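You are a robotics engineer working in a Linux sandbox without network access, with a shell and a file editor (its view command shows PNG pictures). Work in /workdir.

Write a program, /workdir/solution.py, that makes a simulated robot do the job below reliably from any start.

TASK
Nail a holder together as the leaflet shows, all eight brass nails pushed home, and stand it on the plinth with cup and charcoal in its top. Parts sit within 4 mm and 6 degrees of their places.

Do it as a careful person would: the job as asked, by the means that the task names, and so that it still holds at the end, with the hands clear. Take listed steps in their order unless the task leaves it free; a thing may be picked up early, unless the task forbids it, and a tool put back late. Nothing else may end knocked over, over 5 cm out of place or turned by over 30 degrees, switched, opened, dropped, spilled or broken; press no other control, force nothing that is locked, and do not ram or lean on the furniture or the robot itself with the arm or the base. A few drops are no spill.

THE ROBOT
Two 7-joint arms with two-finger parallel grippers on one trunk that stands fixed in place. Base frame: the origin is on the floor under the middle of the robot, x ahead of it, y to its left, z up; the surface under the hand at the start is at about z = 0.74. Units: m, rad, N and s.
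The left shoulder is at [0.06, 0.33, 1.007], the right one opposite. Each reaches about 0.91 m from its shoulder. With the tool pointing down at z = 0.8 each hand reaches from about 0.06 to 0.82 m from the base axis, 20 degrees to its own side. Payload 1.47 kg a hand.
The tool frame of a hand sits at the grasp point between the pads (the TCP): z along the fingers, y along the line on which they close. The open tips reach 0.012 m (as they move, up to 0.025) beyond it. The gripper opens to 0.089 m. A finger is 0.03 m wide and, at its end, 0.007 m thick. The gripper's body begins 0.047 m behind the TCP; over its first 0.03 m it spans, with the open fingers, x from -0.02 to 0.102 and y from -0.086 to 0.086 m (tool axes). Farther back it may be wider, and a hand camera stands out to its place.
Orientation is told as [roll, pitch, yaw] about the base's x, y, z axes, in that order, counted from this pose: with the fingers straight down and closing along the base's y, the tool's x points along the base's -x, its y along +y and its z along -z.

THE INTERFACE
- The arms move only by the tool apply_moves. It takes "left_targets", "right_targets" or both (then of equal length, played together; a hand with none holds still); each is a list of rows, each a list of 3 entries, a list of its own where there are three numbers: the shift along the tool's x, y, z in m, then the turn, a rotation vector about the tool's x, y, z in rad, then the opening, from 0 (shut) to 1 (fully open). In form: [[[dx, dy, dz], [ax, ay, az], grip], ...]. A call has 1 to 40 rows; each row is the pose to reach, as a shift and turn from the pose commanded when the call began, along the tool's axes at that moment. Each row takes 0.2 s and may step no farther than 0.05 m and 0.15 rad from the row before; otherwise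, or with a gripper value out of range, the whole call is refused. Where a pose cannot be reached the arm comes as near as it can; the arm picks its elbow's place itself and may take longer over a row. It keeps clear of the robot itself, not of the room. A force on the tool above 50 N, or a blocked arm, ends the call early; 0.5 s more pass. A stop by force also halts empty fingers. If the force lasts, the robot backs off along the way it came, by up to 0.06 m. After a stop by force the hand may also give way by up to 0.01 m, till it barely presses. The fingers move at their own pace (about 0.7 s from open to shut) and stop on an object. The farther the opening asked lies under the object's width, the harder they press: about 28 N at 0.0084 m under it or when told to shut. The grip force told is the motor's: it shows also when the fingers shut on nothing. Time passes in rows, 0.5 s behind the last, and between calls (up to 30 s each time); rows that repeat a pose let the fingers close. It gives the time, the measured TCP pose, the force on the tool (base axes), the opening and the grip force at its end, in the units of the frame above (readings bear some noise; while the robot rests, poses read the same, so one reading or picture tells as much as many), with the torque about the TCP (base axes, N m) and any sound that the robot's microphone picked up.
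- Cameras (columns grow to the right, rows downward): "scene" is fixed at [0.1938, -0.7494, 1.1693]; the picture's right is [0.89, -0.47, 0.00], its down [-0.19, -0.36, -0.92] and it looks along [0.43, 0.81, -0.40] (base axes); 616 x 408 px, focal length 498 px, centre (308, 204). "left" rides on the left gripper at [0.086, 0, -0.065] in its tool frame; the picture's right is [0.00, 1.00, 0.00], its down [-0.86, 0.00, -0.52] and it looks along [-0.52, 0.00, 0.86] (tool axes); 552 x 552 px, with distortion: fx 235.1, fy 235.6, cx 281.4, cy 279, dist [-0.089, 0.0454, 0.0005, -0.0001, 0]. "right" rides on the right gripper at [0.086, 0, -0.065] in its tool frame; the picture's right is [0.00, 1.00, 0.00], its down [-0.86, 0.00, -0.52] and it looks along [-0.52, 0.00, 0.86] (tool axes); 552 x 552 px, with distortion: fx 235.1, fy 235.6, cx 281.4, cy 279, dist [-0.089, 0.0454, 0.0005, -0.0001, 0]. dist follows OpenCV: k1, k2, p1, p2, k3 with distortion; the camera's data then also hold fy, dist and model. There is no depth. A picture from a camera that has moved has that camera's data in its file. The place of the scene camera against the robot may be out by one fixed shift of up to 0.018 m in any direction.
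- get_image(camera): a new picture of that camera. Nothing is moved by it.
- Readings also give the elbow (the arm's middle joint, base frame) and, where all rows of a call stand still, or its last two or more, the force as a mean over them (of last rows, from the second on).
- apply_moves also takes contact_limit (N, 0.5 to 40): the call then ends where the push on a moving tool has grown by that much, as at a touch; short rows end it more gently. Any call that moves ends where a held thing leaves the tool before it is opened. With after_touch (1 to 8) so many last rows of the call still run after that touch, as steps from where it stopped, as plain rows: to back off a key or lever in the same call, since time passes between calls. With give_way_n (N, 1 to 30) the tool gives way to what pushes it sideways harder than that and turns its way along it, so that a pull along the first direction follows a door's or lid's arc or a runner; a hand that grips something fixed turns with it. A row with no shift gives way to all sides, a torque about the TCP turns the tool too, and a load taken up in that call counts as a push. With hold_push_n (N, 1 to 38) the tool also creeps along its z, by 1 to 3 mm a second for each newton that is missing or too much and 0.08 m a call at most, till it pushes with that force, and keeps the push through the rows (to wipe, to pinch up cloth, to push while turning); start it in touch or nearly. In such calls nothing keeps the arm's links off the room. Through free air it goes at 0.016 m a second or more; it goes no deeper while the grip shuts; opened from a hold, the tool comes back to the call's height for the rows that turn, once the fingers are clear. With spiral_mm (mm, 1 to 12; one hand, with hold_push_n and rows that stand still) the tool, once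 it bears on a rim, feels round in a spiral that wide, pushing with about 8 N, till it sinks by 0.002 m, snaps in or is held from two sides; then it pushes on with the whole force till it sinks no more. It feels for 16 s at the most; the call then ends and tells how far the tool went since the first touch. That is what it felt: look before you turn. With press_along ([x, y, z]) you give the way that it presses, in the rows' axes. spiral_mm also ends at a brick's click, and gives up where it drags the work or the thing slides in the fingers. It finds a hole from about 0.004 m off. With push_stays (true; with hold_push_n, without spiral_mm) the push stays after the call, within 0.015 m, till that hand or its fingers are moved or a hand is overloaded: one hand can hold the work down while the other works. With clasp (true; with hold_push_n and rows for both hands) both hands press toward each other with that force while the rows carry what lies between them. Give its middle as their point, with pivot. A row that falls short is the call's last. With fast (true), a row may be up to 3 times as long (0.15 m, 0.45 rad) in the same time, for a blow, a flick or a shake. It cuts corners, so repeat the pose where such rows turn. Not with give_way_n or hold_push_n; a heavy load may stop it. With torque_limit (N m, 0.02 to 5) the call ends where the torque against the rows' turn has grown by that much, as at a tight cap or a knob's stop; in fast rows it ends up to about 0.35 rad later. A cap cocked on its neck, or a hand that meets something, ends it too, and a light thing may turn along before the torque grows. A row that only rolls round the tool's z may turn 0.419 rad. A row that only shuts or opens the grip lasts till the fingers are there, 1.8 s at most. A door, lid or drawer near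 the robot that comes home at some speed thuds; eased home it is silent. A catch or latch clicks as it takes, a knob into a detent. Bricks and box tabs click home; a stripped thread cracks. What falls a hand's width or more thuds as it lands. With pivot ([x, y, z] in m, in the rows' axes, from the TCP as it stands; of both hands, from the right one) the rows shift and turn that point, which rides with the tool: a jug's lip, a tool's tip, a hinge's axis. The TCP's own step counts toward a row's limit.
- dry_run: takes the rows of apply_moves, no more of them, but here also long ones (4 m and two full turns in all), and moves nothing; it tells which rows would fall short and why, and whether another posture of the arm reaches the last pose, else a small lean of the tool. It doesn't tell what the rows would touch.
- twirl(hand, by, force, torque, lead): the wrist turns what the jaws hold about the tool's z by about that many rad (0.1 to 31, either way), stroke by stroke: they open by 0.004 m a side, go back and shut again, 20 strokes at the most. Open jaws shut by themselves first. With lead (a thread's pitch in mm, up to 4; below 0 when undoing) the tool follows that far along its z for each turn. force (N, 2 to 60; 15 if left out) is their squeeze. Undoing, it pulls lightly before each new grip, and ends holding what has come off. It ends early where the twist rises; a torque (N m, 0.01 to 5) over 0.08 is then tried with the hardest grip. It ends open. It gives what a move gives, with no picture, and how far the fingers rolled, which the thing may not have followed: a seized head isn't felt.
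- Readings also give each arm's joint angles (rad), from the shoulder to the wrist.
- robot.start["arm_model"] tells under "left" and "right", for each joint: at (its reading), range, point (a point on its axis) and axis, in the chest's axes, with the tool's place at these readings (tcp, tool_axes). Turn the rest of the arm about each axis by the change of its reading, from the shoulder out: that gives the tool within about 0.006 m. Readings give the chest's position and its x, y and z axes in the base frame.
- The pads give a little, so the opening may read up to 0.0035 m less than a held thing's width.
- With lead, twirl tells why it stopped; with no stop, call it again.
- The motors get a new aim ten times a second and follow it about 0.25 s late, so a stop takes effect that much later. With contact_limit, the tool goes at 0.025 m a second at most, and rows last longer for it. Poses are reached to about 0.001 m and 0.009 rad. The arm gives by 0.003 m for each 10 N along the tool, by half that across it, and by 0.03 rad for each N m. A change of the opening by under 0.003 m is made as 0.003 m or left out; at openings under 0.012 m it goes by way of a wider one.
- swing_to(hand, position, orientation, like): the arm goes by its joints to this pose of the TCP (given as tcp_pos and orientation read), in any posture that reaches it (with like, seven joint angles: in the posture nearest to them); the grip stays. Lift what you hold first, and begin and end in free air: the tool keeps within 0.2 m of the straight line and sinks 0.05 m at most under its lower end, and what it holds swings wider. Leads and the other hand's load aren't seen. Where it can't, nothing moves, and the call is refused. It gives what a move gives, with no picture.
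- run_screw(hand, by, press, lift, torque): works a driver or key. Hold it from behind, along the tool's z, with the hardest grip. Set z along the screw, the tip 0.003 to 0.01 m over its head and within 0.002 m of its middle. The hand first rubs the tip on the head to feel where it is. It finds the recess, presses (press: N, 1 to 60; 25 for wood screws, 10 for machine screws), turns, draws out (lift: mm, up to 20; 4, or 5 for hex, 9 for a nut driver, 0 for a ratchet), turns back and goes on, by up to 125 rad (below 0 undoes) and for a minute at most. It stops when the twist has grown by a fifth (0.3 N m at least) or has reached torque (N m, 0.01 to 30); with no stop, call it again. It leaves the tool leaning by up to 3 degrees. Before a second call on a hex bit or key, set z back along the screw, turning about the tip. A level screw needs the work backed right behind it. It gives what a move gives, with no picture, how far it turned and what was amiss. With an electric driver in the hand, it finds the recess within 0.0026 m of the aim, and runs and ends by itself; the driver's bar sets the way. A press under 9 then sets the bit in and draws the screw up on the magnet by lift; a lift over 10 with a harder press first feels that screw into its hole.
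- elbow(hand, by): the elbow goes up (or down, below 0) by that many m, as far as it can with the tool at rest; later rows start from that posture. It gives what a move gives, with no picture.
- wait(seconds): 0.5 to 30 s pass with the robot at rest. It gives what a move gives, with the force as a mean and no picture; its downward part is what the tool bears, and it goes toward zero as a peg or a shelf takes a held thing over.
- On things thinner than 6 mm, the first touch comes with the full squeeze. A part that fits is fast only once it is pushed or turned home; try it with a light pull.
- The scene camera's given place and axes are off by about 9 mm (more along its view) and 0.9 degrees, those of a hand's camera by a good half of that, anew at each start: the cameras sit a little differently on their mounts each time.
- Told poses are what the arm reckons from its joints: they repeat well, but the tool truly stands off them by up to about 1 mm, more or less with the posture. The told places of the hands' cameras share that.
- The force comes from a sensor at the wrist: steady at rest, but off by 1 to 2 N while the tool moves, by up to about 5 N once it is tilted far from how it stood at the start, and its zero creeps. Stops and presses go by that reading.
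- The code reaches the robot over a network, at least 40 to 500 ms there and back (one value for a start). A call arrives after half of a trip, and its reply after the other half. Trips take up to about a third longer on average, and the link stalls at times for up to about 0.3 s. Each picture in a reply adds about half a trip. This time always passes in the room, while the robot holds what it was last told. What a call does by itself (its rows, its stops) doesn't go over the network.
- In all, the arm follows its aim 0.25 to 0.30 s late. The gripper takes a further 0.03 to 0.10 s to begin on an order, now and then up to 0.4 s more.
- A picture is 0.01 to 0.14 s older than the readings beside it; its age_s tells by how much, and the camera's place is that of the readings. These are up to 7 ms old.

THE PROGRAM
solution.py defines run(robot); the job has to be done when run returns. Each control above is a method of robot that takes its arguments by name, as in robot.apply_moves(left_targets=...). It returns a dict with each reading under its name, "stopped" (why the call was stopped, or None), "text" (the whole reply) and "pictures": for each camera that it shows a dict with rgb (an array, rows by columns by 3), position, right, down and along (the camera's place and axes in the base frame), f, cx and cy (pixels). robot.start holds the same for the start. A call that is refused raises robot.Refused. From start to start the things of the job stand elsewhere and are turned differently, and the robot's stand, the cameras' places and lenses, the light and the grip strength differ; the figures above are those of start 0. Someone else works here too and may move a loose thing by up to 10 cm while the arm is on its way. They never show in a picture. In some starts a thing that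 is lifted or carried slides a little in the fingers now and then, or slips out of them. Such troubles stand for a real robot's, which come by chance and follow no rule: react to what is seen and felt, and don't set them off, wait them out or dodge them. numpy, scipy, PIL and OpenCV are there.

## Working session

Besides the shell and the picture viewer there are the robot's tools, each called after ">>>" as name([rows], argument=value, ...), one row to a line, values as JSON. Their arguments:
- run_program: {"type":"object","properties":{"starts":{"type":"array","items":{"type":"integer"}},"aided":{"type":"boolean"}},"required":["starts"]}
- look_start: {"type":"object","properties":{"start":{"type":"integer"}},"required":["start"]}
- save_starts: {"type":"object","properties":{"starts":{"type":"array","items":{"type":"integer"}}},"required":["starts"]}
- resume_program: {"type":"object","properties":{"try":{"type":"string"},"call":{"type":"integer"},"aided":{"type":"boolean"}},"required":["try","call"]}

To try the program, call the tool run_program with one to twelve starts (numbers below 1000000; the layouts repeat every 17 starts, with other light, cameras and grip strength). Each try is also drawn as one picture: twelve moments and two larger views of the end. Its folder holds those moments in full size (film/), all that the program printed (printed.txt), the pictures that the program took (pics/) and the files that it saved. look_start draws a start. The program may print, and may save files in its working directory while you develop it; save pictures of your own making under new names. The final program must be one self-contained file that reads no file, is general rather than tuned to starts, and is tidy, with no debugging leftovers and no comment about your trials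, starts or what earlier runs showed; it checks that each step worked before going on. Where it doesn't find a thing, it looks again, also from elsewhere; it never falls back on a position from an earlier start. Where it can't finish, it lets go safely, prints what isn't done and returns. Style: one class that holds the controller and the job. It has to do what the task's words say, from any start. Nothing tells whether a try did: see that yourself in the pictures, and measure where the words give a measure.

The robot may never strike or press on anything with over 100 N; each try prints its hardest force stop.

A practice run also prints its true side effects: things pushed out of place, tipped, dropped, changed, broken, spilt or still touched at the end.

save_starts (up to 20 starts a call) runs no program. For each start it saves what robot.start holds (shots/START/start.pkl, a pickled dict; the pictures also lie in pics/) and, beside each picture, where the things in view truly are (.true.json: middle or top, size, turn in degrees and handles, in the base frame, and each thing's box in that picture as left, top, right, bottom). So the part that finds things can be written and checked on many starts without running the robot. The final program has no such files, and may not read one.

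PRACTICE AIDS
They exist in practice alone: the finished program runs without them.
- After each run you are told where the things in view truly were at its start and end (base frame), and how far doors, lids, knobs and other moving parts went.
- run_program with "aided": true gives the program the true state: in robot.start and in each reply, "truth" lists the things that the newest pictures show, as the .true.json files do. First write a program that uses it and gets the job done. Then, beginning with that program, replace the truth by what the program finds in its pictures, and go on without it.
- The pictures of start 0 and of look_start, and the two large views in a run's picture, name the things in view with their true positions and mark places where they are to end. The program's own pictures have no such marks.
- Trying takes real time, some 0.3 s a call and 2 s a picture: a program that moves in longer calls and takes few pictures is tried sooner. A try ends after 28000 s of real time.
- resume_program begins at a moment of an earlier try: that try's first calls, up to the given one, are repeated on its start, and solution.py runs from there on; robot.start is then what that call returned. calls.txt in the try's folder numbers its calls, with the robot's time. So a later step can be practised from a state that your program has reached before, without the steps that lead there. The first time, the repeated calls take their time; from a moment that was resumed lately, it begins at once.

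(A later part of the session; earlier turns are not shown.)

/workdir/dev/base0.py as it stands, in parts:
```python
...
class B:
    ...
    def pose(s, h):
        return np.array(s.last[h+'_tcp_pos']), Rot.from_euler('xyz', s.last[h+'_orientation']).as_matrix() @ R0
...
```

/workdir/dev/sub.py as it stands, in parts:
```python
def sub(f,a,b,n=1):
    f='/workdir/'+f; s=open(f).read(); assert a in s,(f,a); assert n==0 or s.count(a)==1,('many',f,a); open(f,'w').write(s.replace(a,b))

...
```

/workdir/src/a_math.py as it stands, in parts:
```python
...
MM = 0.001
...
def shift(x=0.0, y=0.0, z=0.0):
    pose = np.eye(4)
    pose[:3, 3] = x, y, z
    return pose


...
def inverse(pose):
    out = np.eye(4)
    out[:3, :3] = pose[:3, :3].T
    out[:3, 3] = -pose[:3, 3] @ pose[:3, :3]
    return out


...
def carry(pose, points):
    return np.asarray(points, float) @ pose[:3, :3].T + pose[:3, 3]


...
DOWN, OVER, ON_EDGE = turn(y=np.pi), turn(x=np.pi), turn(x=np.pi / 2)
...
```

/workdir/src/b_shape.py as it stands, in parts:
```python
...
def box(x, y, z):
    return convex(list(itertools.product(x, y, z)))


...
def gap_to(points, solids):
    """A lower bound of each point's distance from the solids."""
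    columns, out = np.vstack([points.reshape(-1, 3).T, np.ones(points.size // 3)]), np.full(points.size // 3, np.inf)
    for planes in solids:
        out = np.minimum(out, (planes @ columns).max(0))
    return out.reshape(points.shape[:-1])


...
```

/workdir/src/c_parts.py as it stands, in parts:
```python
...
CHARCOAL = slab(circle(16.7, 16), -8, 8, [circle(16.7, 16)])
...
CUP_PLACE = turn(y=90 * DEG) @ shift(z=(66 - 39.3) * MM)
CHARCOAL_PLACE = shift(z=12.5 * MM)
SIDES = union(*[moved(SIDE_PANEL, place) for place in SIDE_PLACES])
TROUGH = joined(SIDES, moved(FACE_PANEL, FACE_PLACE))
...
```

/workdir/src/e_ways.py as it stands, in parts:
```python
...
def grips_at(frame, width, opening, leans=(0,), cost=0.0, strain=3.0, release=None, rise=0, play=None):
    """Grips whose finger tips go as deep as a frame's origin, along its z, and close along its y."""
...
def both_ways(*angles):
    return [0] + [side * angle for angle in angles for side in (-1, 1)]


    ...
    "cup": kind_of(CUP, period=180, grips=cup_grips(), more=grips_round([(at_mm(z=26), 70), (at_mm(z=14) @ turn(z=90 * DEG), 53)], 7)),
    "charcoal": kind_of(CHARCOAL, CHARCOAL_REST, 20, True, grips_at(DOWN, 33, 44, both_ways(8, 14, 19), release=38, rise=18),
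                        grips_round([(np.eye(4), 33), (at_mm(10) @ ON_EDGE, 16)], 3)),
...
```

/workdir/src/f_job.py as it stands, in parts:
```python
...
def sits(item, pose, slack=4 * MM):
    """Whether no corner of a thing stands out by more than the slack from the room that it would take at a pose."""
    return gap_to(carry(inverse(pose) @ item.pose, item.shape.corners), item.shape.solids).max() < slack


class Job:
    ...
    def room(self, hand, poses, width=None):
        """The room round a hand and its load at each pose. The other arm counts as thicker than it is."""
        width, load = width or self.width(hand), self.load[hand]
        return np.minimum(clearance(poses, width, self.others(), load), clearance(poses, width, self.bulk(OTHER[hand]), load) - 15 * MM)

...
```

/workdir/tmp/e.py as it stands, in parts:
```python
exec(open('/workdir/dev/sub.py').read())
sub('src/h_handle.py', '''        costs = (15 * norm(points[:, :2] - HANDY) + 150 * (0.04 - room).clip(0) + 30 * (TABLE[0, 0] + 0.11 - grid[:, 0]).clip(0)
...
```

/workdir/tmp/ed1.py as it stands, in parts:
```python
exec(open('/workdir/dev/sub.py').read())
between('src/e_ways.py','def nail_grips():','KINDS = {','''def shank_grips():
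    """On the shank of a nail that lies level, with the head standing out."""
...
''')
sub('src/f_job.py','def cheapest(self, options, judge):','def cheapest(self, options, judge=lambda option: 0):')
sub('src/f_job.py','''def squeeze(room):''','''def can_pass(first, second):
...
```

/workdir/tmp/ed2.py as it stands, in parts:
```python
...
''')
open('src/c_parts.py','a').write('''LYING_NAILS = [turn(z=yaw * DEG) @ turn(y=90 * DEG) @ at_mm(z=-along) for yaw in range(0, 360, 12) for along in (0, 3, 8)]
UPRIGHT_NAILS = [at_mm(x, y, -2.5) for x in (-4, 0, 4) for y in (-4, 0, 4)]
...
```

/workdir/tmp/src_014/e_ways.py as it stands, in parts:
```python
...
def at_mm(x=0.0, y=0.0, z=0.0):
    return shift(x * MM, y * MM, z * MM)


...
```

```bash
cd /workdir && python3 - <<'E'
exec(open('/workdir/dev/sub.py').read())
sub('src/e_ways.py','grips_at(DOWN, 33, 44, both_ways(8, 14, 19), release=38, rise=18)','grips_at(at_mm(z=1) @ DOWN, 33, 44, both_ways(8, 14, 19), release=35.5, rise=13)')
sub('src/f_job.py','''    return gap_to(carry(inverse(pose) @ item.pose, item.shape.corners), item.shape.solids).max() < slack
''','''    room = CHARCOAL_ROOM if item.shape is CHARCOAL else item.shape
    return gap_to(carry(inverse(pose) @ item.pose, item.shape.corners), room.solids).max() < slack
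''')
sub('src/f_job.py','from the room that it would take at a pose.','from the room that it has at a pose.')
sub('src/c_parts.py','''CHARCOAL_PLACE = shift(z=12.5 * MM)
''','''CHARCOAL_PLACE, CHARCOAL_ROOM = shift(z=12.5 * MM), box((-23, 23), (-29, 29), (-8, 8))
''')
E
for n in 036_start211 036_start212 036_start210; do echo == $n; dev/G $n 600 720 170 | grep -v "  press\|push?\|pinch?\|peck\|in hand\|hole\|pushed\|pressed\|nail" | sed -n '/STEP stand the holder/,/STEP hang/p'; done
```

```text
== 036_start211
#624 1065s === STEP stand the holder on the plinth
#624 1065s fetch holder right 1.1 g9 right 1.7 g9
#627 1071s refit holder 0.67 <[484.3 -55.1 800.8] [0.2 0 -0.1]> by[0.88 0.09 0.39] [-0.09 -0.09 -0.14]
#637 1090s refit holder 0.68 <[554.3 -367.1 871.7] [0.1 -84.4 -55.5]> by[-3.66 -0.01 1.61] [-0.06 -5.58 -0.07]
#637 1090s refit plinth 0.80 <[553.4 -365.8 739.8] [-0 0.1 124.8]> by[-0.26 1.10 0.70] [0.05 -0.08 0.12]
#637 1090s TROUBLE the holder has turned so that the hand has no room 
#647 1113s refit holder 0.64 <[402.4 -316.8 940.8] [0.3 -13.1 -134.8]> by[-0.35 0.04 0.11] [0.41 -1.36 0.05]
#647 1113s fetch holder right 0.0 g276 left 4.6 g23
#648 1113s refit holder 0.67 <[402.6 -316.2 940.5] [0.2 -12.7 -134.7]> by[-0.56 0.31 0.39] [-0.03 -0.40 -0.11]
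#651 1134s refused 3 <[496.1 -249.9 960.6] [-46.1 67 -133.9]> [-0.44 0.29 0.11 2.07 1.05 1.63 -2.13]
#658 1147s refit holder 0.60 <[500 -223.6 977.5] [77.1 -73.1 14.1]> by[0.89 -1.54 0.63] [0.40 -0.26 0.02]
#668 1174s refit holder 0.66 <[552 -368.1 875.7] [176.5 -81.9 -52.1]> by[-4.48 0.26 1.88] [-0.43 -8.37 -0.40]
#668 1174s refit plinth 0.62 <[553.4 -363.9 740.1] [-0 0.1 127.2]> by[-0.09 1.87 0.28] [-0.03 -0.03 2.37]
#668 1174s TROUBLE the holder has turned so that the hand has no room 
#677 1196s refit holder 0.70 <[436.9 316.3 941.1] [179.8 -10.7 45.7]> by[-0.42 -0.05 -0.12] [0.03 -0.79 -0.13]
#677 1196s fetch holder left 0.0 g276 right 0.0 g57
#678 1196s refit holder 0.72 <[436.9 316 941] [179.8 -10.5 45.5]> by[-0.29 0.17 0.05] [-0.04 -0.13 0.20]
#685 1220s refit holder 0.70 <[474.4 -168.1 934.7] [-162.9 -50.3 -78.4]> by[-0.57 -1.11 1.33] [0.24 -0.35 -0.41]
#696 1246s refit plinth 0.70 <[553.4 -366 740.8] [-0.4 0.9 125.2]> by[0.00 -2.06 0.71] [-0.39 -0.69 -1.96]
#700 1254s refit holder 0.84 <[553.3 -363.2 876] [-54.7 -89.2 -177.6]> by[-0.67 0.34 0.10] [0.23 -0.51 -0.51]
#700 1254s refit plinth 0.80 <[554.2 -366.8 739.8] [-0.3 0.9 124.5]> by[0.88 -0.81 -1.02] [-0.04 0.01 -0.74]
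#707 1266s refit plinth 0.76 <[554.1 -367 738.9] [-0.3 0.8 124.3]> by[-0.12 -0.13 -0.90] [-0.02 0.08 -0.17]
#707 1266s sits holder 0.72 <[0.1 1 0.5] [0.2 -0.9 -0.2]>
#707 1266s === STEP hang the cup in the holder
== 036_start212
#657 1242s === STEP stand the holder on the plinth
#657 1242s fetch holder left 0.0 g1 left 1.5 g1
#662 1250s refit holder 0.78 <[583.6 145.5 801.4] [0.2 0.2 -0.2]> by[0.95 0.22 -0.00] [-0.00 0.02 0.04]
#672 1271s refit holder 0.75 <[579.4 -50.1 877.5] [62.2 -89.9 -36.9]> by[-0.00 0.48 -0.20] [-0.01 -0.06 0.12]
#672 1271s refit plinth 0.78 <[593.5 -43.1 741.5] [-0.2 -0 25.3]> by[14.35 6.32 0.72] [-0.17 -0.07 -0.02]
#672 1271s TROUBLE the holder has turned so that the hand has no room 
#679 1286s refit holder 0.71 <[402 318.5 936.9] [-0.4 -0.1 135]> by[-0.00 -0.29 -0.44] [-0.30 0.06 -0.12]
#679 1286s fetch holder left 0.0 g276 right 0.0 g70
#680 1286s refit holder 0.77 <[402 318.5 936.5] [-0.3 -0.2 135]> by[0.04 -0.04 0.34] [0.14 0.04 0.04]
#688 1315s refit holder 0.67 <[706 -69.4 967.9] [41.6 -9.2 -97.2]> by[0.78 0.71 -0.27] [-0.37 -0.22 -0.11]
#698 1341s refit holder 0.82 <[593.1 -42.9 878.2] [-164.7 -89.6 -169.9]> by[-0.43 -0.29 0.07] [-0.34 -0.10 0.00]
#698 1341s refit plinth 0.80 <[579.8 -49.4 741.4] [-0.2 -0 25.8]> by[-13.72 -6.30 -0.11] [0.03 0.00 0.46]
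#705 1354s refit plinth 0.71 <[579.4 -48.9 741.3] [-0.2 -0 25.7]> by[-0.39 0.50 -0.08] [-0.00 0.00 -0.08]
#705 1354s sits holder 0.78 <[-0.9 -0.1 0.4] [0.4 0.2 -0.3]>
#705 1354s === STEP hang the cup in the holder
== 036_start210
#602 1385s === STEP stand the holder on the plinth
#602 1385s fetch holder right 1.1 g9 right 2.2 g9
#606 1396s refit holder 0.66 <[433.6 -5.5 801.7] [0.5 0.1 -0.2]> by[-0.13 -1.58 0.49] [0.10 -0.14 -0.26]
#612 1415s refused 3 <[455.9 -141.8 885.8] [-38.7 45.1 -134.3]> [-1.39 0.96 1.48 2.46 0.04 0.59 -1.08]
#617 1422s refit holder 0.74 <[435 -164.5 875.6] [-24.2 -89.6 102.1]> by[-1.17 0.39 0.03] [-0.25 -0.35 -0.36]
#617 1422s refit plinth 0.73 <[433.9 -165.3 739.8] [0 0 77.2]> by[-0.51 -1.03 -0.07] [0.00 -0.00 -0.63]
#620 1434s TROUBLE the holder doesn't come to rest where it should 
#631 1456s refit holder 0.61 <[422 -269.3 942.6] [-0 -18.4 89.9]> by[3.72 1.47 -0.08] [0.10 -1.21 0.39]
#631 1456s fetch holder right 0.0 g276 right 2.7 g276
#639 1493s refit holder 0.74 <[432.7 -165.7 874.7] [-12.8 -89 89.9]> by[-1.50 -1.31 -0.75] [-0.19 -0.78 -0.34]
#639 1493s refit plinth 0.64 <[432.9 -166.1 739] [0.1 0.1 77.6]> by[-0.95 -0.83 -0.83] [-0.06 0.10 0.43]
#645 1509s refit plinth 0.87 <[433.1 -164.6 738.7] [0.2 0.1 77.3]> by[0.13 1.47 -0.23] [0.02 0.13 -0.30]
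#645 1509s sits holder 0.72 <[0.2 0.8 1.3] [0.2 -0.2 0.1]>
#645 1509s === STEP hang the cup in the holder
```

```bash
cd /workdir && python3 dev/build.py final && cp solution.py tmp/final_037.py && sed -n '1236,1262p;2290,2365p' solution.py
```

```text
built 2360
unused: []
unknown attrs: []


class Job:
    """The controller of the two arms, and the job that they do."""

    def __init__(self, robot):
        self.robot = robot
        self.mishaps = Trouble, robot.Refused, ValueError, LookupError
        self.readings = dict(robot.start)
        chest = shift(*self.readings["chest position"])
        chest[:3, :3] = Rotation.from_matrix(np.transpose(self.readings["chest axes"])).as_matrix()
        self.arm = {hand: arm_from(self.readings["arm_model"][hand], chest) for hand in OTHER}
        self.aim = {hand: self.measured(hand) for hand in OTHER}
        self.opening = {hand: WIDE_OPEN for hand in OTHER}
        self.mounts = {hand: [] for hand in OTHER}
        self.correction = {hand: None for hand in OTHER}
        self.load = {hand: None for hand in OTHER}
        self.things = {}
        self.nails_seen, self.nails_left = 0, 2 * len(HOLES)
        self.standing, self.snapped, self.taken_from = None, False, np.eye(4)
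        self.chance, self.variety = np.random.default_rng(0), 0
        self.note("table", box((-2000, 2000), (-2000, 2000), (-500, 0)), shift(z=TABLE_TOP))

    # Readings

    def measured(self, hand):
        pose = np.eye(4)
            except Trouble:
                self.withdraw(hand, 3 * AIR)

    def recover(self):
        """Finds what is lost, looks at what a hand holds, and lays that down if it keeps causing trouble."""
        self.stand_clear()
        for item in [item for item in self.things.values() if item.lost]:
            self.find_again(item)
        for hand, load in self.load.items():
            if load and load.shape is not NAIL:
                self.inspect(hand)
            if load and self.variety % 3 == 0:
                self.find_again(self.set_aside(load))

    def persist(self, steps):
        """Does the last step. After trouble it mends the placings before it and tries again with more variety.

        Gives the trouble that is left.
        """
        placings = list(itertools.takewhile(lambda step: step[1] == self.place, steps[-2::-1]))[::-1]
        for self.variety in range(TRIES):
            try:
                if self.variety:
                    self.recover()
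                for _, step, *arguments in placings * bool(self.variety and not self.standing) + steps[-1:]:
                    step(*arguments)
                return None
            except self.mishaps as trouble:
                if self.variety == TRIES - 1:
                    return trouble

    def steps(self):
        def nailing(panel):
            return [(f"push nail {number} home in {panel}", self.nail, panel, hole)
                    for number, hole in enumerate(HOLES, 1)]

        half = turn(z=np.pi)
        return [("find the things", self.survey),
                ("stand side panel 1 in bay A", self.place, "side panel 1", "jig", BAY_A @ SIDE_PLACES[1]),
                ("stand side panel 2 in bay A", self.place, "side panel 2", "jig", BAY_A @ SIDE_PLACES[0]),
                ("lay keyhole panel 1 on", self.place, "keyhole panel 1", "jig", BAY_A @ FACE_PLACE),
                *nailing("keyhole panel 1"),
                ("", self.join, "trough", "keyhole panel 1", "side panel 1", "side panel 2"),
                ("turn it over into bay B", self.place, "trough", "jig", BAY_B @ OVER),
                ("lay keyhole panel 2 on", self.place, "keyhole panel 2", "jig", BAY_B @ FACE_PLACE),
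                *nailing("keyhole panel 2"),
                ("", self.join, "holder", "keyhole panel 2", "trough"),
                ("", self.check, "plinth"),
                ("stand the holder on the plinth", self.place, "holder", "plinth", ON_PLINTH, half @ ON_PLINTH),
                ("hang the cup in the holder", self.place, "cup", "holder", CUP_PLACE, CUP_PLACE @ half),
                ("lay the charcoal in the cup", self.place, "charcoal", "cup", CHARCOAL_PLACE, CHARCOAL_PLACE @ half)]

    def work(self):
        steps = self.steps()
        for number in range(len(steps)):
            trouble = self.persist(steps[:number + 1])
            if trouble:
                print(f"Stopped because {trouble}. Not done:", "; ".join(name for name, *_ in steps[number:] if name))
                break
        else:
            print("The holder is nailed together and stands on the plinth with cup and charcoal.")
        for hand in OTHER:
            with contextlib.suppress(*self.mishaps):
                if self.load[hand]:
                    self.set_aside(self.load[hand])
        with contextlib.suppress(*self.mishaps):
            self.stand_clear()


def run(robot):
    Job(robot).work()
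```

>>> run_program(starts=[216,217,218,219,220,221,222,223,224,225,226,227])

```text
start 216: the program ran to its end; ended at 2185 s after 1041 calls; force stops 0; side effects: none; picture: runs/037_start216/film.png
truly, at the start (base frame, m): small plinth middle [0.742, -0.065, 0.76], turned 16.0 degrees; drilled side panel middle [0.61, 0.378, 0.78], turned -105.0 degrees; drilled side panel middle [0.564, 0.391, 0.78], turned -105.0 degrees; drilled keyhole panel middle [0.744, 0.429, 0.764], turned -172.0 degrees; drilled keyhole panel middle [0.727, 0.553, 0.764], turned -172.0 degrees; tin cup middle [0.9, -0.221, 0.76], turned 8.0 degrees; charcoal tablet middle [0.757, -0.245, 0.748], turned -87.0 degrees; brass dome nail middle [0.549, -0.018, 0.744], turned 116.0 degrees; brass dome nail middle [0.56, 0.082, 0.744], turned 174.0 degrees; slotted block middle [0.587, 0.384, 0.754], turned -105.0 degrees; nail block middle [0.612, -0.12, 0.746], turned -90.0 degrees
truly, at the end (base frame, m): small plinth middle [0.775, -0.13, 0.76], turned 16.0 degrees; drilled side panel middle [0.766, -0.094, 0.835], turned -73.0 degrees; drilled side panel middle [0.787, -0.166, 0.835], turned 106.0 degrees; drilled keyhole panel middle [0.807, -0.121, 0.836], turned -164.0 degrees; drilled keyhole panel middle [0.745, -0.139, 0.836], turned 16.0 degrees; tin cup middle [0.93, -0.121, 0.76], turned -27.0 degrees; charcoal tablet middle [0.757, -0.245, 0.748], turned -87.0 degrees; brass dome nail middle [0.819, -0.161, 0.885], turned -171.0 degrees; brass dome nail middle [0.733, -0.099, 0.885], turned -87.0 degrees; brass dome nail middle [0.76, -0.17, 0.785], turned -1.0 degrees; brass dome nail middle [0.757, -0.18, 0.885], turned -71.0 degrees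; brass dome nail middle [0.741, -0.106, 0.785], turned 106.0 degrees; slotted block middle [0.587, 0.384, 0.754], turned -105.0 degrees; nail block middle [0.612, -0.12, 0.746], turned -90.0 degrees; leaflet middle [0.946, 0.14, 0.873], turned -90.0 degrees; panel rest middle [0.736, 0.489, 0.75], turned -82.0 degrees
Stopped because there is no way to shift the cup. Not done: hang the cup in the holder; lay the charcoal in the cup

start 217: the program ran to its end; ended at 1541 s after 762 calls; force stops 0; side effects: none; picture: runs/037_start217/film.png
truly, at the start (base frame, m): small plinth middle [0.615, -0.002, 0.76], turned -100.0 degrees; drilled side panel middle [0.464, 0.499, 0.78], turned -87.0 degrees; drilled side panel middle [0.416, 0.496, 0.78], turned -87.0 degrees; drilled keyhole panel middle [0.59, 0.445, 0.764], turned -178.0 degrees; drilled keyhole panel middle [0.586, 0.57, 0.764], turned -178.0 degrees; tin cup middle [0.614, -0.116, 0.76], turned -180.0 degrees; charcoal tablet middle [0.764, -0.184, 0.748], turned 31.0 degrees; brass dome nail middle [0.436, 0.034, 0.744], turned -126.0 degrees; brass dome nail middle [0.41, -0.071, 0.744], turned -61.0 degrees; brass dome nail middle [0.438, 0.164, 0.744], turned 141.0 degrees; brass dome nail middle [0.374, -0.158, 0.744], turned 139.0 degrees; nail block middle [0.462, -0.07, 0.746], turned -90.0 degrees; slotted block middle [0.44, 0.498, 0.754], turned -87.0 degrees
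truly, at the end (base frame, m): small plinth middle [0.615, -0.002, 0.76], turned -100.0 degrees; drilled side panel middle [0.652, -0.008, 0.835], turned 170.0 degrees; drilled side panel middle [0.578, 0.005, 0.835], turned -10.0 degrees; drilled keyhole panel middle [0.61, -0.033, 0.836], turned 80.0 degrees; drilled keyhole panel middle [0.621, 0.03, 0.836], turned -100.0 degrees; tin cup middle [0.618, -0.002, 0.884], turned -100.0 degrees; charcoal tablet middle [0.618, -0.001, 0.876], turned 101.0 degrees; brass dome nail middle [0.587, 0.03, 0.785], turned -12.0 degrees; brass dome nail middle [0.579, 0.038, 0.885], turned 170.0 degrees; slotted block middle [0.44, 0.498, 0.754], turned -87.0 degrees; nail block middle [0.462, -0.07, 0.746], turned -90.0 degrees; panel rest middle [0.588, 0.505, 0.75], turned -88.0 degrees; leaflet middle [0.79, 0.203, 0.873], turned -89.0 degrees
truly, parts that move: light switch turns from -8 (shut) to 8 (open) degrees: 8 at the start, 8 to 8 on the way, 8 at the end
The holder is nailed together and stands on the plinth with cup and charcoal.

start 218: the program ran to its end; ended at 1484 s after 716 calls; force stops 0; side effects: none; picture: runs/037_start218/film.png
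truly, at the start (base frame, m): small plinth middle [0.647, -0.223, 0.76], turned -89.0 degrees; drilled side panel middle [0.527, 0.351, 0.78], turned -91.0 degrees; drilled side panel middle [0.479, 0.351, 0.78], turned -91.0 degrees; drilled keyhole panel middle [0.681, 0.275, 0.764], turned 179.0 degrees; drilled keyhole panel middle [0.684, 0.4, 0.764], turned 179.0 degrees; tin cup middle [0.651, -0.368, 0.76], turned 107.0 degrees; charcoal tablet middle [0.807, -0.391, 0.748], turned 48.0 degrees; brass dome nail middle [0.457, -0.122, 0.744], turned -79.0 degrees; brass dome nail middle [0.429, -0.405, 0.744], turned -147.0 degrees; brass dome nail middle [0.514, -0.384, 0.744], turned 12.0 degrees; brass dome nail middle [0.485, -0.05, 0.744], turned 88.0 degrees; brass dome nail middle [0.431, -0.074, 0.744], turned 157.0 degrees; brass dome nail middle [0.481, -0.443, 0.744], turned -43.0 degrees; nail block middle [0.512, -0.27, 0.746], turned -90.0 degrees; leaflet middle [0.846, -0.01, 0.873], turned -90.0 degrees; slotted block middle [0.503, 0.351, 0.754], turned -91.0 degrees
truly, at the end (base frame, m): small plinth middle [0.647, -0.223, 0.76], turned -89.0 degrees; drilled side panel middle [0.685, -0.224, 0.835], turned -179.0 degrees; drilled side panel middle [0.61, -0.225, 0.835], turned 1.0 degrees; drilled keyhole panel middle [0.648, -0.257, 0.836], turned 91.0 degrees; drilled keyhole panel middle [0.647, -0.193, 0.836], turned -89.0 degrees; tin cup middle [0.649, -0.225, 0.884], turned 91.0 degrees; charcoal tablet middle [0.649, -0.225, 0.876], turned 144.0 degrees; brass dome nail middle [0.688, -0.191, 0.885], turned 2.0 degrees; brass dome nail middle [0.607, -0.258, 0.885], turned 171.0 degrees; brass dome nail middle [0.605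, -0.193, 0.885], turned 180.0 degrees; brass dome nail middle [0.614, -0.199, 0.785], turned 1.0 degrees; brass dome nail middle [0.68, -0.198, 0.785], turned 0.0 degrees; slotted block middle [0.503, 0.351, 0.754], turned -91.0 degrees; nail block middle [0.512, -0.27, 0.746], turned -90.0 degrees; leaflet middle [0.846, -0.01, 0.873], turned -90.0 degrees; panel rest middle [0.682, 0.335, 0.75], turned -91.0 degrees
truly, parts that move: light switch turns from -8 (shut) to 8 (open) degrees: 8 at the start, 8 to 8 on the way, 8 at the end
The holder is nailed together and stands on the plinth with cup and charcoal.

start 219: the program ran to its end; ended at 1531 s after 772 calls; force stops 0; side effects: none; picture: runs/037_start219/film.png
truly, at the start (base frame, m): small plinth middle [0.648, -0.163, 0.76], turned 37.0 degrees; drilled side panel middle [0.503, 0.39, 0.78], turned -67.0 degrees; drilled side panel middle [0.459, 0.371, 0.78], turned -67.0 degrees; drilled keyhole panel middle [0.664, 0.318, 0.764], turned -173.0 degrees; drilled keyhole panel middle [0.648, 0.442, 0.764], turned -173.0 degrees; tin cup middle [0.752, -0.343, 0.76], turned 5.0 degrees; charcoal tablet middle [0.603, -0.37, 0.748], turned -173.0 degrees; brass dome nail middle [0.536, -0.424, 0.744], turned 54.0 degrees; brass dome nail middle [0.467, 0.132, 0.744], turned -37.0 degrees; brass dome nail middle [0.555, -0.113, 0.744], turned -53.0 degrees; brass dome nail middle [0.441, 0.059, 0.744], turned 58.0 degrees; brass dome nail middle [0.505, -0.126, 0.743], turned -172.0 degrees; brass dome nail middle [0.456, -0.345, 0.744], turned 38.0 degrees; brass dome nail middle [0.414, -0.114, 0.744], turned 107.0 degrees; nail block middle [0.506, -0.211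, 0.746], turned -84.0 degrees
truly, at the end (base frame, m): small plinth middle [0.648, -0.163, 0.76], turned 37.0 degrees; drilled side panel middle [0.67, -0.192, 0.835], turned 128.0 degrees; drilled side panel middle [0.625, -0.133, 0.835], turned -53.0 degrees; drilled keyhole panel middle [0.622, -0.182, 0.836], turned 38.0 degrees; drilled keyhole panel middle [0.673, -0.143, 0.836], turned -143.0 degrees; tin cup middle [0.649, -0.165, 0.884], turned 37.0 degrees; brass dome nail middle [0.646, -0.205, 0.785], turned -53.0 degrees; brass dome nail middle [0.596, -0.15, 0.885], turned 115.0 degrees; brass dome nail middle [0.646, -0.215, 0.885], turned 115.0 degrees; slotted block middle [0.481, 0.381, 0.754], turned -67.0 degrees; nail block middle [0.506, -0.211, 0.746], turned -84.0 degrees; panel rest middle [0.656, 0.377, 0.75], turned -83.0 degrees
The holder is nailed together and stands on the plinth with cup and charcoal.

start 220: the program ran to its end; ended at 1421 s after 731 calls; force stops 0; side effects: none; picture: runs/037_start220/film.png
truly, at the start (base frame, m): small plinth middle [0.572, -0.371, 0.76], turned 79.0 degrees; drilled side panel middle [0.51, 0.314, 0.78], turned -79.0 degrees; drilled side panel middle [0.463, 0.305, 0.78], turned -79.0 degrees; drilled keyhole panel middle [0.709, 0.321, 0.764], turned -180.0 degrees; drilled keyhole panel middle [0.708, 0.446, 0.764], turned -180.0 degrees; tin cup middle [0.757, -0.342, 0.76], turned -25.0 degrees; charcoal tablet middle [0.465, -0.074, 0.748], turned -33.0 degrees; brass dome nail middle [0.48, 0.189, 0.744], turned -100.0 degrees; brass dome nail middle [0.6, -0.28, 0.744], turned 175.0 degrees; brass dome nail middle [0.474, 0.014, 0.744],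 turned 59.0 degrees; brass dome nail middle [0.426, -0.125, 0.744], turned 163.0 degrees; brass dome nail middle [0.433, -0.274, 0.744], turned -73.0 degrees; nail block middle [0.512, -0.22, 0.746], turned -90.0 degrees; leaflet middle [0.837, 0.046, 0.873], turned -91.0 degrees; slotted block middle [0.487, 0.31, 0.754], turned -79.0 degrees
truly, at the end (base frame, m): small plinth middle [0.572, -0.371, 0.76], turned 79.0 degrees; drilled side panel middle [0.608, -0.379, 0.835], turned 170.0 degrees; drilled side panel middle [0.535, -0.365, 0.835], turned -11.0 degrees; drilled keyhole panel middle [0.566, -0.403, 0.836], turned 80.0 degrees; drilled keyhole panel middle [0.577, -0.34, 0.836], turned -100.0 degrees; tin cup middle [0.573, -0.372, 0.884], turned 79.0 degrees; charcoal tablet middle [0.573, -0.373, 0.876], turned -79.0 degrees; brass dome nail middle [0.6, -0.404, 0.785], turned -11.0 degrees; brass dome nail middle [0.534, -0.392, 0.785], turned -11.0 degrees; brass dome nail middle [0.606, -0.412, 0.885], turned 170.0 degrees; brass dome nail middle [0.525, -0.396, 0.885], turned 170.0 degrees; slotted block middle [0.486, 0.31, 0.754], turned -79.0 degrees; nail block middle [0.512, -0.22, 0.746], turned -90.0 degrees; panel rest middle [0.709, 0.381, 0.75], turned -90.0 degrees
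The holder is nailed together and stands on the plinth with cup and charcoal.

start 221: the program ran to its end; ended at 1282 s after 678 calls; force stops 0; side effects: none; picture: runs/037_start221/film.png
truly, at the start (base frame, m): small plinth middle [0.582, -0.112, 0.76], turned -143.0 degrees; drilled side panel middle [0.465, 0.355, 0.78], turned -90.0 degrees; drilled side panel middle [0.417, 0.355, 0.78], turned -90.0 degrees; drilled keyhole panel middle [0.603, 0.369, 0.764], turned 173.0 degrees; drilled keyhole panel middle [0.618, 0.493, 0.764], turned 173.0 degrees; tin cup middle [0.433, -0.009, 0.76], turned 56.0 degrees; charcoal tablet middle [0.487, -0.308, 0.748], turned 15.0 degrees; brass dome nail middle [0.419, -0.34, 0.744], turned 139.0 degrees; brass dome nail middle [0.659, -0.259, 0.744], turned 104.0 degrees; brass dome nail middle [0.396, 0.097, 0.744], turned -157.0 degrees; brass dome nail middle [0.663, -0.347, 0.744], turned -26.0 degrees; brass dome nail middle [0.427, 0.167, 0.744], turned 12.0 degrees; brass dome nail middle [0.605, -0.25, 0.744], turned -136.0 degrees; nail block middle [0.462, -0.17, 0.746], turned -90.0 degrees; slotted block middle [0.441, 0.355, 0.754], turned -90.0 degrees
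truly, at the end (base frame, m): small plinth middle [0.582, -0.112, 0.76], turned -143.0 degrees; drilled side panel middle [0.604, -0.142, 0.835], turned 127.0 degrees; drilled side panel middle [0.559, -0.083, 0.835], turned -53.0 degrees; drilled keyhole panel middle [0.556, -0.132, 0.836], turned 37.0 degrees; drilled keyhole panel middle [0.607, -0.093, 0.836], turned -143.0 degrees; tin cup middle [0.582, -0.112, 0.884], turned 37.0 degrees; charcoal tablet middle [0.581, -0.113, 0.876], turned 1.0 degrees; brass dome nail middle [0.581, -0.165, 0.885], turned -54.0 degrees; brass dome nail middle [0.54, -0.102, 0.785], turned -54.0 degrees; brass dome nail middle [0.58, -0.155, 0.785], turned -54.0 degrees; brass dome nail middle [0.53, -0.099, 0.885], turned -41.0 degrees; slotted block middle [0.441, 0.355, 0.754], turned -90.0 degrees; nail block middle [0.462, -0.17, 0.746], turned -90.0 degrees; panel rest middle [0.61, 0.429, 0.75], turned -97.0 degrees; leaflet middle [0.79, 0.081, 0.873], turned -90.0 degrees
The holder is nailed together and stands on the plinth with cup and charcoal.

start 222: the program ran to its end; ended at 1649 s after 744 calls; force stops 0; side effects: none; picture: runs/037_start222/film.png
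truly, at the start (base frame, m): small plinth middle [0.607, -0.075, 0.76], turned -90.0 degrees; drilled side panel middle [0.441, 0.482, 0.78], turned -88.0 degrees; drilled side panel middle [0.393, 0.481, 0.78], turned -88.0 degrees; drilled keyhole panel middle [0.702, 0.436, 0.764], turned -152.0 degrees; drilled keyhole panel middle [0.642, 0.546, 0.764], turned -152.0 degrees; tin cup middle [0.574, -0.222, 0.76], turned 88.0 degrees; charcoal tablet middle [0.461, -0.274, 0.748], turned -50.0 degrees; brass dome nail middle [0.4, 0.079, 0.744], turned -108.0 degrees; brass dome nail middle [0.522, -0.311, 0.744], turned 138.0 degrees; brass dome nail middle [0.524, -0.069, 0.744], turned -119.0 degrees; brass dome nail middle [0.389, -0.226, 0.744], turned -62.0 degrees; brass dome nail middle [0.393, 0.031, 0.744], turned -4.0 degrees; brass dome nail middle [0.468, 0.051, 0.744], turned -33.0 degrees; nail block middle [0.462, -0.12, 0.746], turned -90.0 degrees; leaflet middle [0.798, 0.123, 0.873], turned -91.0 degrees; slotted block middle [0.417, 0.481, 0.754], turned -88.0 degrees
truly, at the end (base frame, m): small plinth middle [0.607, -0.075, 0.76], turned -90.0 degrees; drilled side panel middle [0.569, -0.074, 0.835], turned 0.0 degrees; drilled side panel middle [0.646, -0.075, 0.835], turned 180.0 degrees; drilled keyhole panel middle [0.607, -0.042, 0.836], turned -90.0 degrees; drilled keyhole panel middle [0.607, -0.107, 0.836], turned 90.0 degrees; tin cup middle [0.61, -0.074, 0.884], turned 91.0 degrees; charcoal tablet middle [0.61, -0.073, 0.876], turned -6.0 degrees; brass dome nail middle [0.574, -0.048, 0.785], turned 179.0 degrees; brass dome nail middle [0.65, -0.042, 0.885], turned -59.0 degrees; brass dome nail middle [0.641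, -0.048, 0.785], turned 180.0 degrees; brass dome nail middle [0.565, -0.042, 0.885], turned -170.0 degrees; brass dome nail middle [0.65, -0.107, 0.885], turned -1.0 degrees; brass dome nail middle [0.641, -0.101, 0.785], turned -59.0 degrees; slotted block middle [0.416, 0.481, 0.754], turned -88.0 degrees; nail block middle [0.462, -0.12, 0.746], turned -90.0 degrees; panel rest middle [0.673, 0.489, 0.75], turned -62.0 degrees
The holder is nailed together and stands on the plinth with cup and charcoal.

start 223: the program ran to its end; ended at 1624 s after 839 calls; force stops 0; side effects: none; picture: runs/037_start223/film.png
truly, at the start (base frame, m): small plinth middle [0.564, -0.067, 0.76], turned -80.0 degrees; drilled side panel middle [0.412, 0.458, 0.78], turned -72.0 degrees; drilled side panel middle [0.366, 0.443, 0.78], turned -72.0 degrees; drilled keyhole panel middle [0.55, 0.413, 0.764], turned 180.0 degrees; drilled keyhole panel middle [0.55, 0.538, 0.764], turned 180.0 degrees; tin cup middle [0.633, -0.209, 0.76], turned 63.0 degrees; charcoal tablet middle [0.546, -0.2, 0.748], turned -102.0 degrees; brass dome nail middle [0.521, -0.263, 0.744], turned 100.0 degrees; brass dome nail middle [0.423, -0.254, 0.744], turned 9.0 degrees; brass dome nail middle [0.384, 0.086, 0.744], turned 111.0 degrees; brass dome nail middle [0.476, -0.147, 0.744], turned -92.0 degrees; brass dome nail middle [0.345, 0.03, 0.744], turned 135.0 degrees; nail block middle [0.412, -0.12, 0.746], turned -90.0 degrees; leaflet middle [0.753, 0.157, 0.873], turned -90.0 degrees; slotted block middle [0.389, 0.451, 0.754], turned -72.0 degrees
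truly, at the end (base frame, m): small plinth middle [0.564, -0.067, 0.76], turned -80.0 degrees; drilled side panel middle [0.527, -0.074, 0.835], turned 10.0 degrees; drilled side panel middle [0.601, -0.061, 0.835], turned -170.0 degrees; drilled keyhole panel middle [0.57, -0.099, 0.836], turned 100.0 degrees; drilled keyhole panel middle [0.559, -0.036, 0.836], turned -80.0 degrees; tin cup middle [0.565, -0.068, 0.884], turned 100.0 degrees; charcoal tablet middle [0.565, -0.069, 0.876], turned -97.0 degrees; brass dome nail middle [0.601, -0.088, 0.785], turned 10.0 degrees; brass dome nail middle [0.529, -0.107, 0.885], turned 11.0 degrees; brass dome nail middle [0.611, -0.093, 0.885], turned 9.0 degrees; slotted block middle [0.389, 0.45, 0.754], turned -72.0 degrees; nail block middle [0.412, -0.12, 0.746], turned -90.0 degrees; panel rest middle [0.55, 0.473, 0.75], turned -90.0 degrees; short slat middle [0.402, 0.81, 0.753], turned 0.0 degrees; brass thumb nut middle [0.53, 0.8, 0.747], turned -90.0 degrees
The holder is nailed together and stands on the plinth with cup and charcoal.

start 224: the program ran to its end; ended at 1392 s after 764 calls; force stops 0; side effects: none; picture: runs/037_start224/film.png
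truly, at the start (base frame, m): small plinth middle [0.663, -0.139, 0.76], turned 70.0 degrees; drilled side panel middle [0.515, 0.335, 0.78], turned -74.0 degrees; drilled side panel middle [0.469, 0.322, 0.78], turned -74.0 degrees; drilled keyhole panel middle [0.642, 0.291, 0.764], turned 179.0 degrees; drilled keyhole panel middle [0.644, 0.416, 0.764], turned 179.0 degrees; tin cup middle [0.669, -0.343, 0.76], turned 102.0 degrees; charcoal tablet middle [0.576, -0.337, 0.748], turned 176.0 degrees; brass dome nail middle [0.436, -0.114, 0.744], turned -171.0 degrees; brass dome nail middle [0.433, -0.318, 0.744], turned -173.0 degrees; brass dome nail middle [0.457, -0.171, 0.744], turned 82.0 degrees; brass dome nail middle [0.595, -0.278, 0.744], turned 109.0 degrees; brass dome nail middle [0.478, 0.081, 0.744], turned -156.0 degrees; brass dome nail middle [0.458, -0.213, 0.744], turned -114.0 degrees; brass dome nail middle [0.573, -0.115, 0.744], turned -175.0 degrees; nail block middle [0.512, -0.22, 0.746], turned -90.0 degrees; slotted block middle [0.492, 0.329, 0.754], turned -74.0 degrees
truly, at the end (base frame, m): small plinth middle [0.663, -0.139, 0.76], turned 70.0 degrees; drilled side panel middle [0.698, -0.152, 0.835], turned 161.0 degrees; drilled side panel middle [0.627, -0.128, 0.835], turned -19.0 degrees; drilled keyhole panel middle [0.652, -0.17, 0.836], turned 71.0 degrees; drilled keyhole panel middle [0.673, -0.11, 0.836], turned -109.0 degrees; tin cup middle [0.664, -0.14, 0.884], turned 71.0 degrees; charcoal tablet middle [0.664, -0.14, 0.876], turned 99.0 degrees; brass dome nail middle [0.702, -0.126, 0.785], turned 161.0 degrees; brass dome nail middle [0.712, -0.123, 0.885], turned -19.0 degrees; brass dome nail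 middle [0.613, -0.157, 0.885], turned -8.0 degrees; brass dome nail middle [0.634, -0.096, 0.885], turned 162.0 degrees; brass dome nail middle [0.623, -0.154, 0.785], turned 160.0 degrees; brass dome nail middle [0.691, -0.185, 0.885], turned -7.0 degrees; brass dome nail middle [0.685, -0.176, 0.785], turned -20.0 degrees; brass dome nail middle [0.64, -0.104, 0.785], turned -20.0 degrees; slotted block middle [0.491, 0.329, 0.754], turned -74.0 degrees
solution.py:2024: UserWarning: Gimbal lock detected. Setting third angle to zero since it is not possible to uniquely determine all angles.
  self.travel(giver, pose, pose @ shift(z=-0.07))
The holder is nailed together and stands on the plinth with cup and charcoal.

start 225: the program ran to its end; ended at 1205 s after 695 calls; force stops 0; side effects: none; picture: runs/037_start225/film.png
truly, at the start (base frame, m): small plinth middle [0.305, 0.037, 0.76], turned -8.0 degrees; drilled side panel middle [0.359, 0.286, 0.78], turned -99.0 degrees; drilled side panel middle [0.312, 0.294, 0.78], turned -99.0 degrees; drilled keyhole panel middle [0.498, 0.289, 0.764], turned 179.0 degrees; drilled keyhole panel middle [0.5, 0.414, 0.764], turned 179.0 degrees; tin cup middle [0.602, -0.26, 0.76], turned -100.0 degrees; charcoal tablet middle [0.302, -0.4, 0.748], turned -149.0 degrees; brass dome nail middle [0.291, -0.293, 0.744], turned -16.0 degrees; brass dome nail middle [0.439, -0.459, 0.744], turned 161.0 degrees; brass dome nail middle [0.441, -0.168, 0.744], turned -63.0 degrees; brass dome nail middle [0.441, -0.268, 0.744], turned 112.0 degrees; brass dome nail middle [0.668, -0.354, 0.744], turned 66.0 degrees; nail block middle [0.362, -0.27, 0.746], turned -90.0 degrees; leaflet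 middle [0.699, 0.044, 0.873], turned -89.0 degrees
truly, at the end (base frame, m): small plinth middle [0.305, 0.037, 0.76], turned -8.0 degrees; drilled side panel middle [0.299, 0.001, 0.835], turned 82.0 degrees; drilled side panel middle [0.31, 0.074, 0.835], turned -98.0 degrees; drilled keyhole panel middle [0.336, 0.033, 0.836], turned 172.0 degrees; drilled keyhole panel middle [0.273, 0.042, 0.836], turned -8.0 degrees; tin cup middle [0.304, 0.037, 0.884], turned 173.0 degrees; charcoal tablet middle [0.303, 0.037, 0.876], turned 53.0 degrees; slotted block middle [0.335, 0.29, 0.754], turned -100.0 degrees; nail block middle [0.362, -0.27, 0.746], turned -90.0 degrees; panel rest middle [0.499, 0.349, 0.75], turned -91.0 degrees; leaflet middle [0.699, 0.044, 0.873], turned -89.0 degrees; short slat middle [0.352, 0.66, 0.753], turned 0.0 degrees; brass thumb nut middle [0.545, 0.65, 0.747], turned -90.0 degrees
The holder is nailed together and stands on the plinth with cup and charcoal.

start 226: the program ran to its end; ended at 1510 s after 816 calls; force stops 0; side effects: none; picture: runs/037_start226/film.png
truly, at the start (base frame, m): small plinth middle [0.504, -0.115, 0.76], turned 163.0 degrees; drilled side panel middle [0.352, 0.428, 0.78], turned -81.0 degrees; drilled side panel middle [0.304, 0.421, 0.78], turned -81.0 degrees; drilled keyhole panel middle [0.474, 0.342, 0.764], turned 180.0 degrees; drilled keyhole panel middle [0.475, 0.467, 0.764], turned 180.0 degrees; tin cup middle [0.49, -0.268, 0.76], turned -102.0 degrees; charcoal tablet middle [0.566, -0.285, 0.748], turned 1.0 degrees; brass dome nail middle [0.336, -0.018, 0.744], turned 91.0 degrees; brass dome nail middle [0.281, 0.126, 0.744], turned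 -56.0 degrees; brass dome nail middle [0.29, -0.113, 0.744], turned 168.0 degrees; brass dome nail middle [0.288, 0.015, 0.744], turned -150.0 degrees; brass dome nail middle [0.337, -0.072, 0.744], turned 64.0 degrees; brass dome nail middle [0.355, -0.322, 0.744], turned 171.0 degrees; brass dome nail middle [0.381, -0.107, 0.744], turned 59.0 degrees; nail block middle [0.361, -0.243, 0.746], turned -90.0 degrees; leaflet middle [0.694, 0.096, 0.873], turned -92.0 degrees
truly, at the end (base frame, m): small plinth middle [0.504, -0.115, 0.76], turned 163.0 degrees; drilled side panel middle [0.493, -0.15, 0.835], turned 73.0 degrees; drilled side panel middle [0.515, -0.078, 0.835], turned -107.0 degrees; drilled keyhole panel middle [0.473, -0.105, 0.836], turned -17.0 degrees; drilled keyhole panel middle [0.535, -0.124, 0.836], turned 163.0 degrees; tin cup middle [0.505, -0.115, 0.884], turned -17.0 degrees; charcoal tablet middle [0.501, -0.114, 0.876], turned 27.0 degrees; brass dome nail middle [0.461, -0.145, 0.885], turned -96.0 degrees; brass dome nail middle [0.469, -0.138, 0.785], turned -108.0 degrees; brass dome nail middle [0.489, -0.075, 0.785], turned -107.0 degrees; brass dome nail middle [0.485, -0.065, 0.885], turned -118.0 degrees; brass dome nail middle [0.523, -0.164, 0.885], turned 74.0 degrees; nail block middle [0.361, -0.243, 0.746], turned -90.0 degrees; panel rest middle [0.475, 0.401, 0.75], turned -90.0 degrees; slotted block middle [0.327, 0.424, 0.754], turned -81.0 degrees; leaflet middle [0.694, 0.096, 0.873], turned -92.0 degrees
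solution.py:2024: UserWarning: Gimbal lock detected. Setting third angle to zero since it is not possible to uniquely determine all angles.
  self.travel(giver, pose, pose @ shift(z=-0.07))
The holder is nailed together and stands on the plinth with cup and charcoal.

start 227: the program ran to its end; ended at 1421 s after 672 calls; force stops 0; side effects: none; picture: runs/037_start227/film.png
truly, at the start (base frame, m): small plinth middle [0.435, -0.163, 0.76], turned -102.0 degrees; drilled side panel middle [0.301, 0.376, 0.78], turned -105.0 degrees; drilled side panel middle [0.255, 0.388, 0.78], turned -105.0 degrees; drilled keyhole panel middle [0.439, 0.306, 0.764], turned -180.0 degrees; drilled keyhole panel middle [0.438, 0.431, 0.764], turned -180.0 degrees; tin cup middle [0.443, -0.294, 0.76], turned -149.0 degrees; charcoal tablet middle [0.274, -0.036, 0.748], turned -171.0 degrees; brass dome nail middle [0.229, -0.036, 0.744], turned 139.0 degrees; brass dome nail middle [0.28, -0.381, 0.744], turned 114.0 degrees; brass dome nail middle [0.315, -0.332, 0.744], turned 86.0 degrees; brass dome nail middle [0.247, 0.079, 0.744], turned -152.0 degrees; brass dome nail middle [0.264, 0.039, 0.744], turned 52.0 degrees; brass dome nail middle [0.299, -0.119, 0.744], turned 6.0 degrees; brass dome nail middle [0.366, -0.433, 0.744], turned -115.0 degrees; leaflet middle [0.648, 0.046, 0.873], turned -91.0 degrees; nail block middle [0.312, -0.22, 0.746], turned -90.0 degrees
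truly, at the end (base frame, m): small plinth middle [0.435, -0.164, 0.76], turned -102.0 degrees; drilled side panel middle [0.471, -0.173, 0.835], turned 167.0 degrees; drilled side panel middle [0.399, -0.157, 0.835], turned -13.0 degrees; drilled keyhole panel middle [0.428, -0.196, 0.836], turned 77.0 degrees; drilled keyhole panel middle [0.442, -0.134, 0.836], turned -103.0 degrees; tin cup middle [0.436, -0.165, 0.884], turned -103.0 degrees; charcoal tablet middle [0.437, -0.166, 0.876], turned 121.0 degrees; brass dome nail middle [0.388, -0.188, 0.885], turned -14.0 degrees; brass dome nail middle [0.468, -0.206, 0.885], turned -13.0 degrees; brass dome nail middle [0.397, -0.184, 0.785], turned -13.0 degrees; brass dome nail middle [0.462, -0.198, 0.785], turned -14.0 degrees; panel rest middle [0.439, 0.366, 0.75], turned -90.0 degrees; nail block middle [0.312, -0.22, 0.746], turned -90.0 degrees; slotted block middle [0.278, 0.382, 0.754], turned -105.0 degrees; leaflet middle [0.648, 0.046, 0.873], turned -91.0 degrees
The holder is nailed together and stands on the plinth with cup and charcoal.
```

View /workdir/runs/037_start216/film.png

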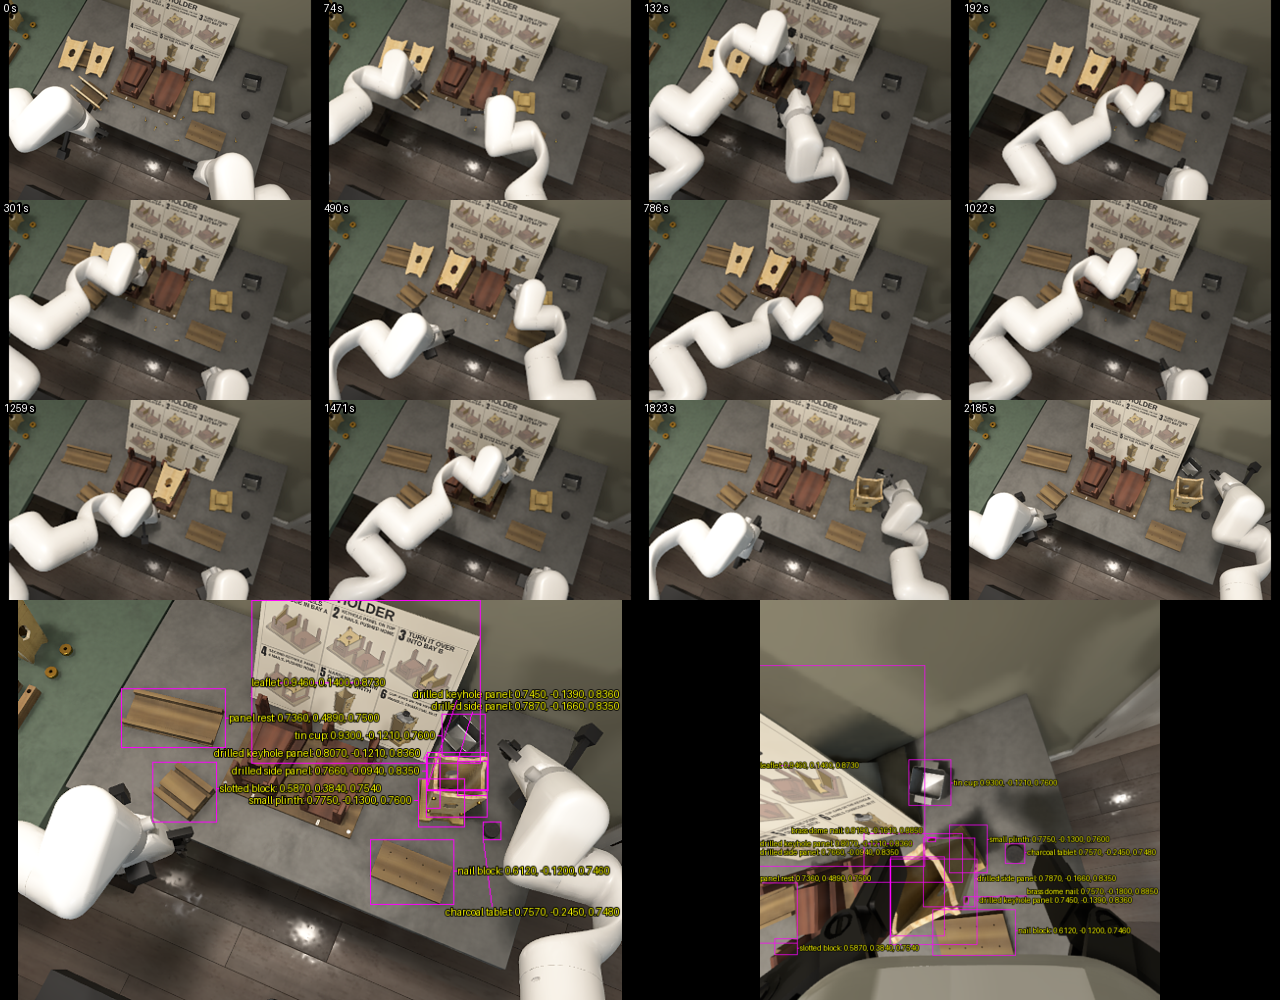

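```bash
cd /workdir; ls runs/037_start216/pics | grep png | wc -l; ls runs/037_start216/pics | grep png | tail -32 | tr '\n' ' '; tail -75 runs/037_start216/calls.txt | awk '{printf "%s:%s ",$1,substr($4,1,3)}'; python3 -c "import scipy; print(scipy.__version__)"; ls runs/035_start148/state*.pkl | tail -4
```

```text
157
740_left.png 829_left.png 838_right.png 840_right.png 851_left.png 853_left.png 863_left.png 868_left.png 904_right.png 906_right.png 910_right.png 915_left.png 918_right.png 920_right.png 922_right.png 924_right.png 926_right.png 930_left.png 935_left.png 942_right.png 944_right.png 956_right.png 957_right.png 959_left.png 967_right.png 971_right.png 982_right.png 985_right.png 989_right.png 992_right.png 994_right.png 997_right.png 965:app 966:app 967:app 968:app 969:swi 970:swi 971:swi 972:get 973:swi 974:swi 975:get 976:swi 977:get 978:swi 979:swi 980:app 981:get 982:app 983:swi 984:swi 985:app 986:get 987:app 988:swi 989:swi 990:app 991:get 992:app 993:app 994:app 995:app 996:app 997:app 998:app 999:swi 1000:swi 1001:get 1002:swi 1003:get 1004:swi 1005:app 1006:get 1007:app 1008:swi 1009:app 1010:get 1011:app 1012:swi 1013:swi 1014:app 1015:get 1016:app 1017:swi 1018:swi 1019:swi 1020:app 1021:get 1022:app 1023:app 1024:app 1025:app 1026:app 1027:app 1028:app 1029:swi 1030:swi 1031:get 1032:swi 1033:get 1034:swi 1035:get 1036:swi 1037:get 1038:swi 1039:get 1.16.1
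runs/035_start148/state0815.pkl
runs/035_start148/state0837.pkl
runs/035_start148/state0880.pkl
runs/035_start148/state0898.pkl
```

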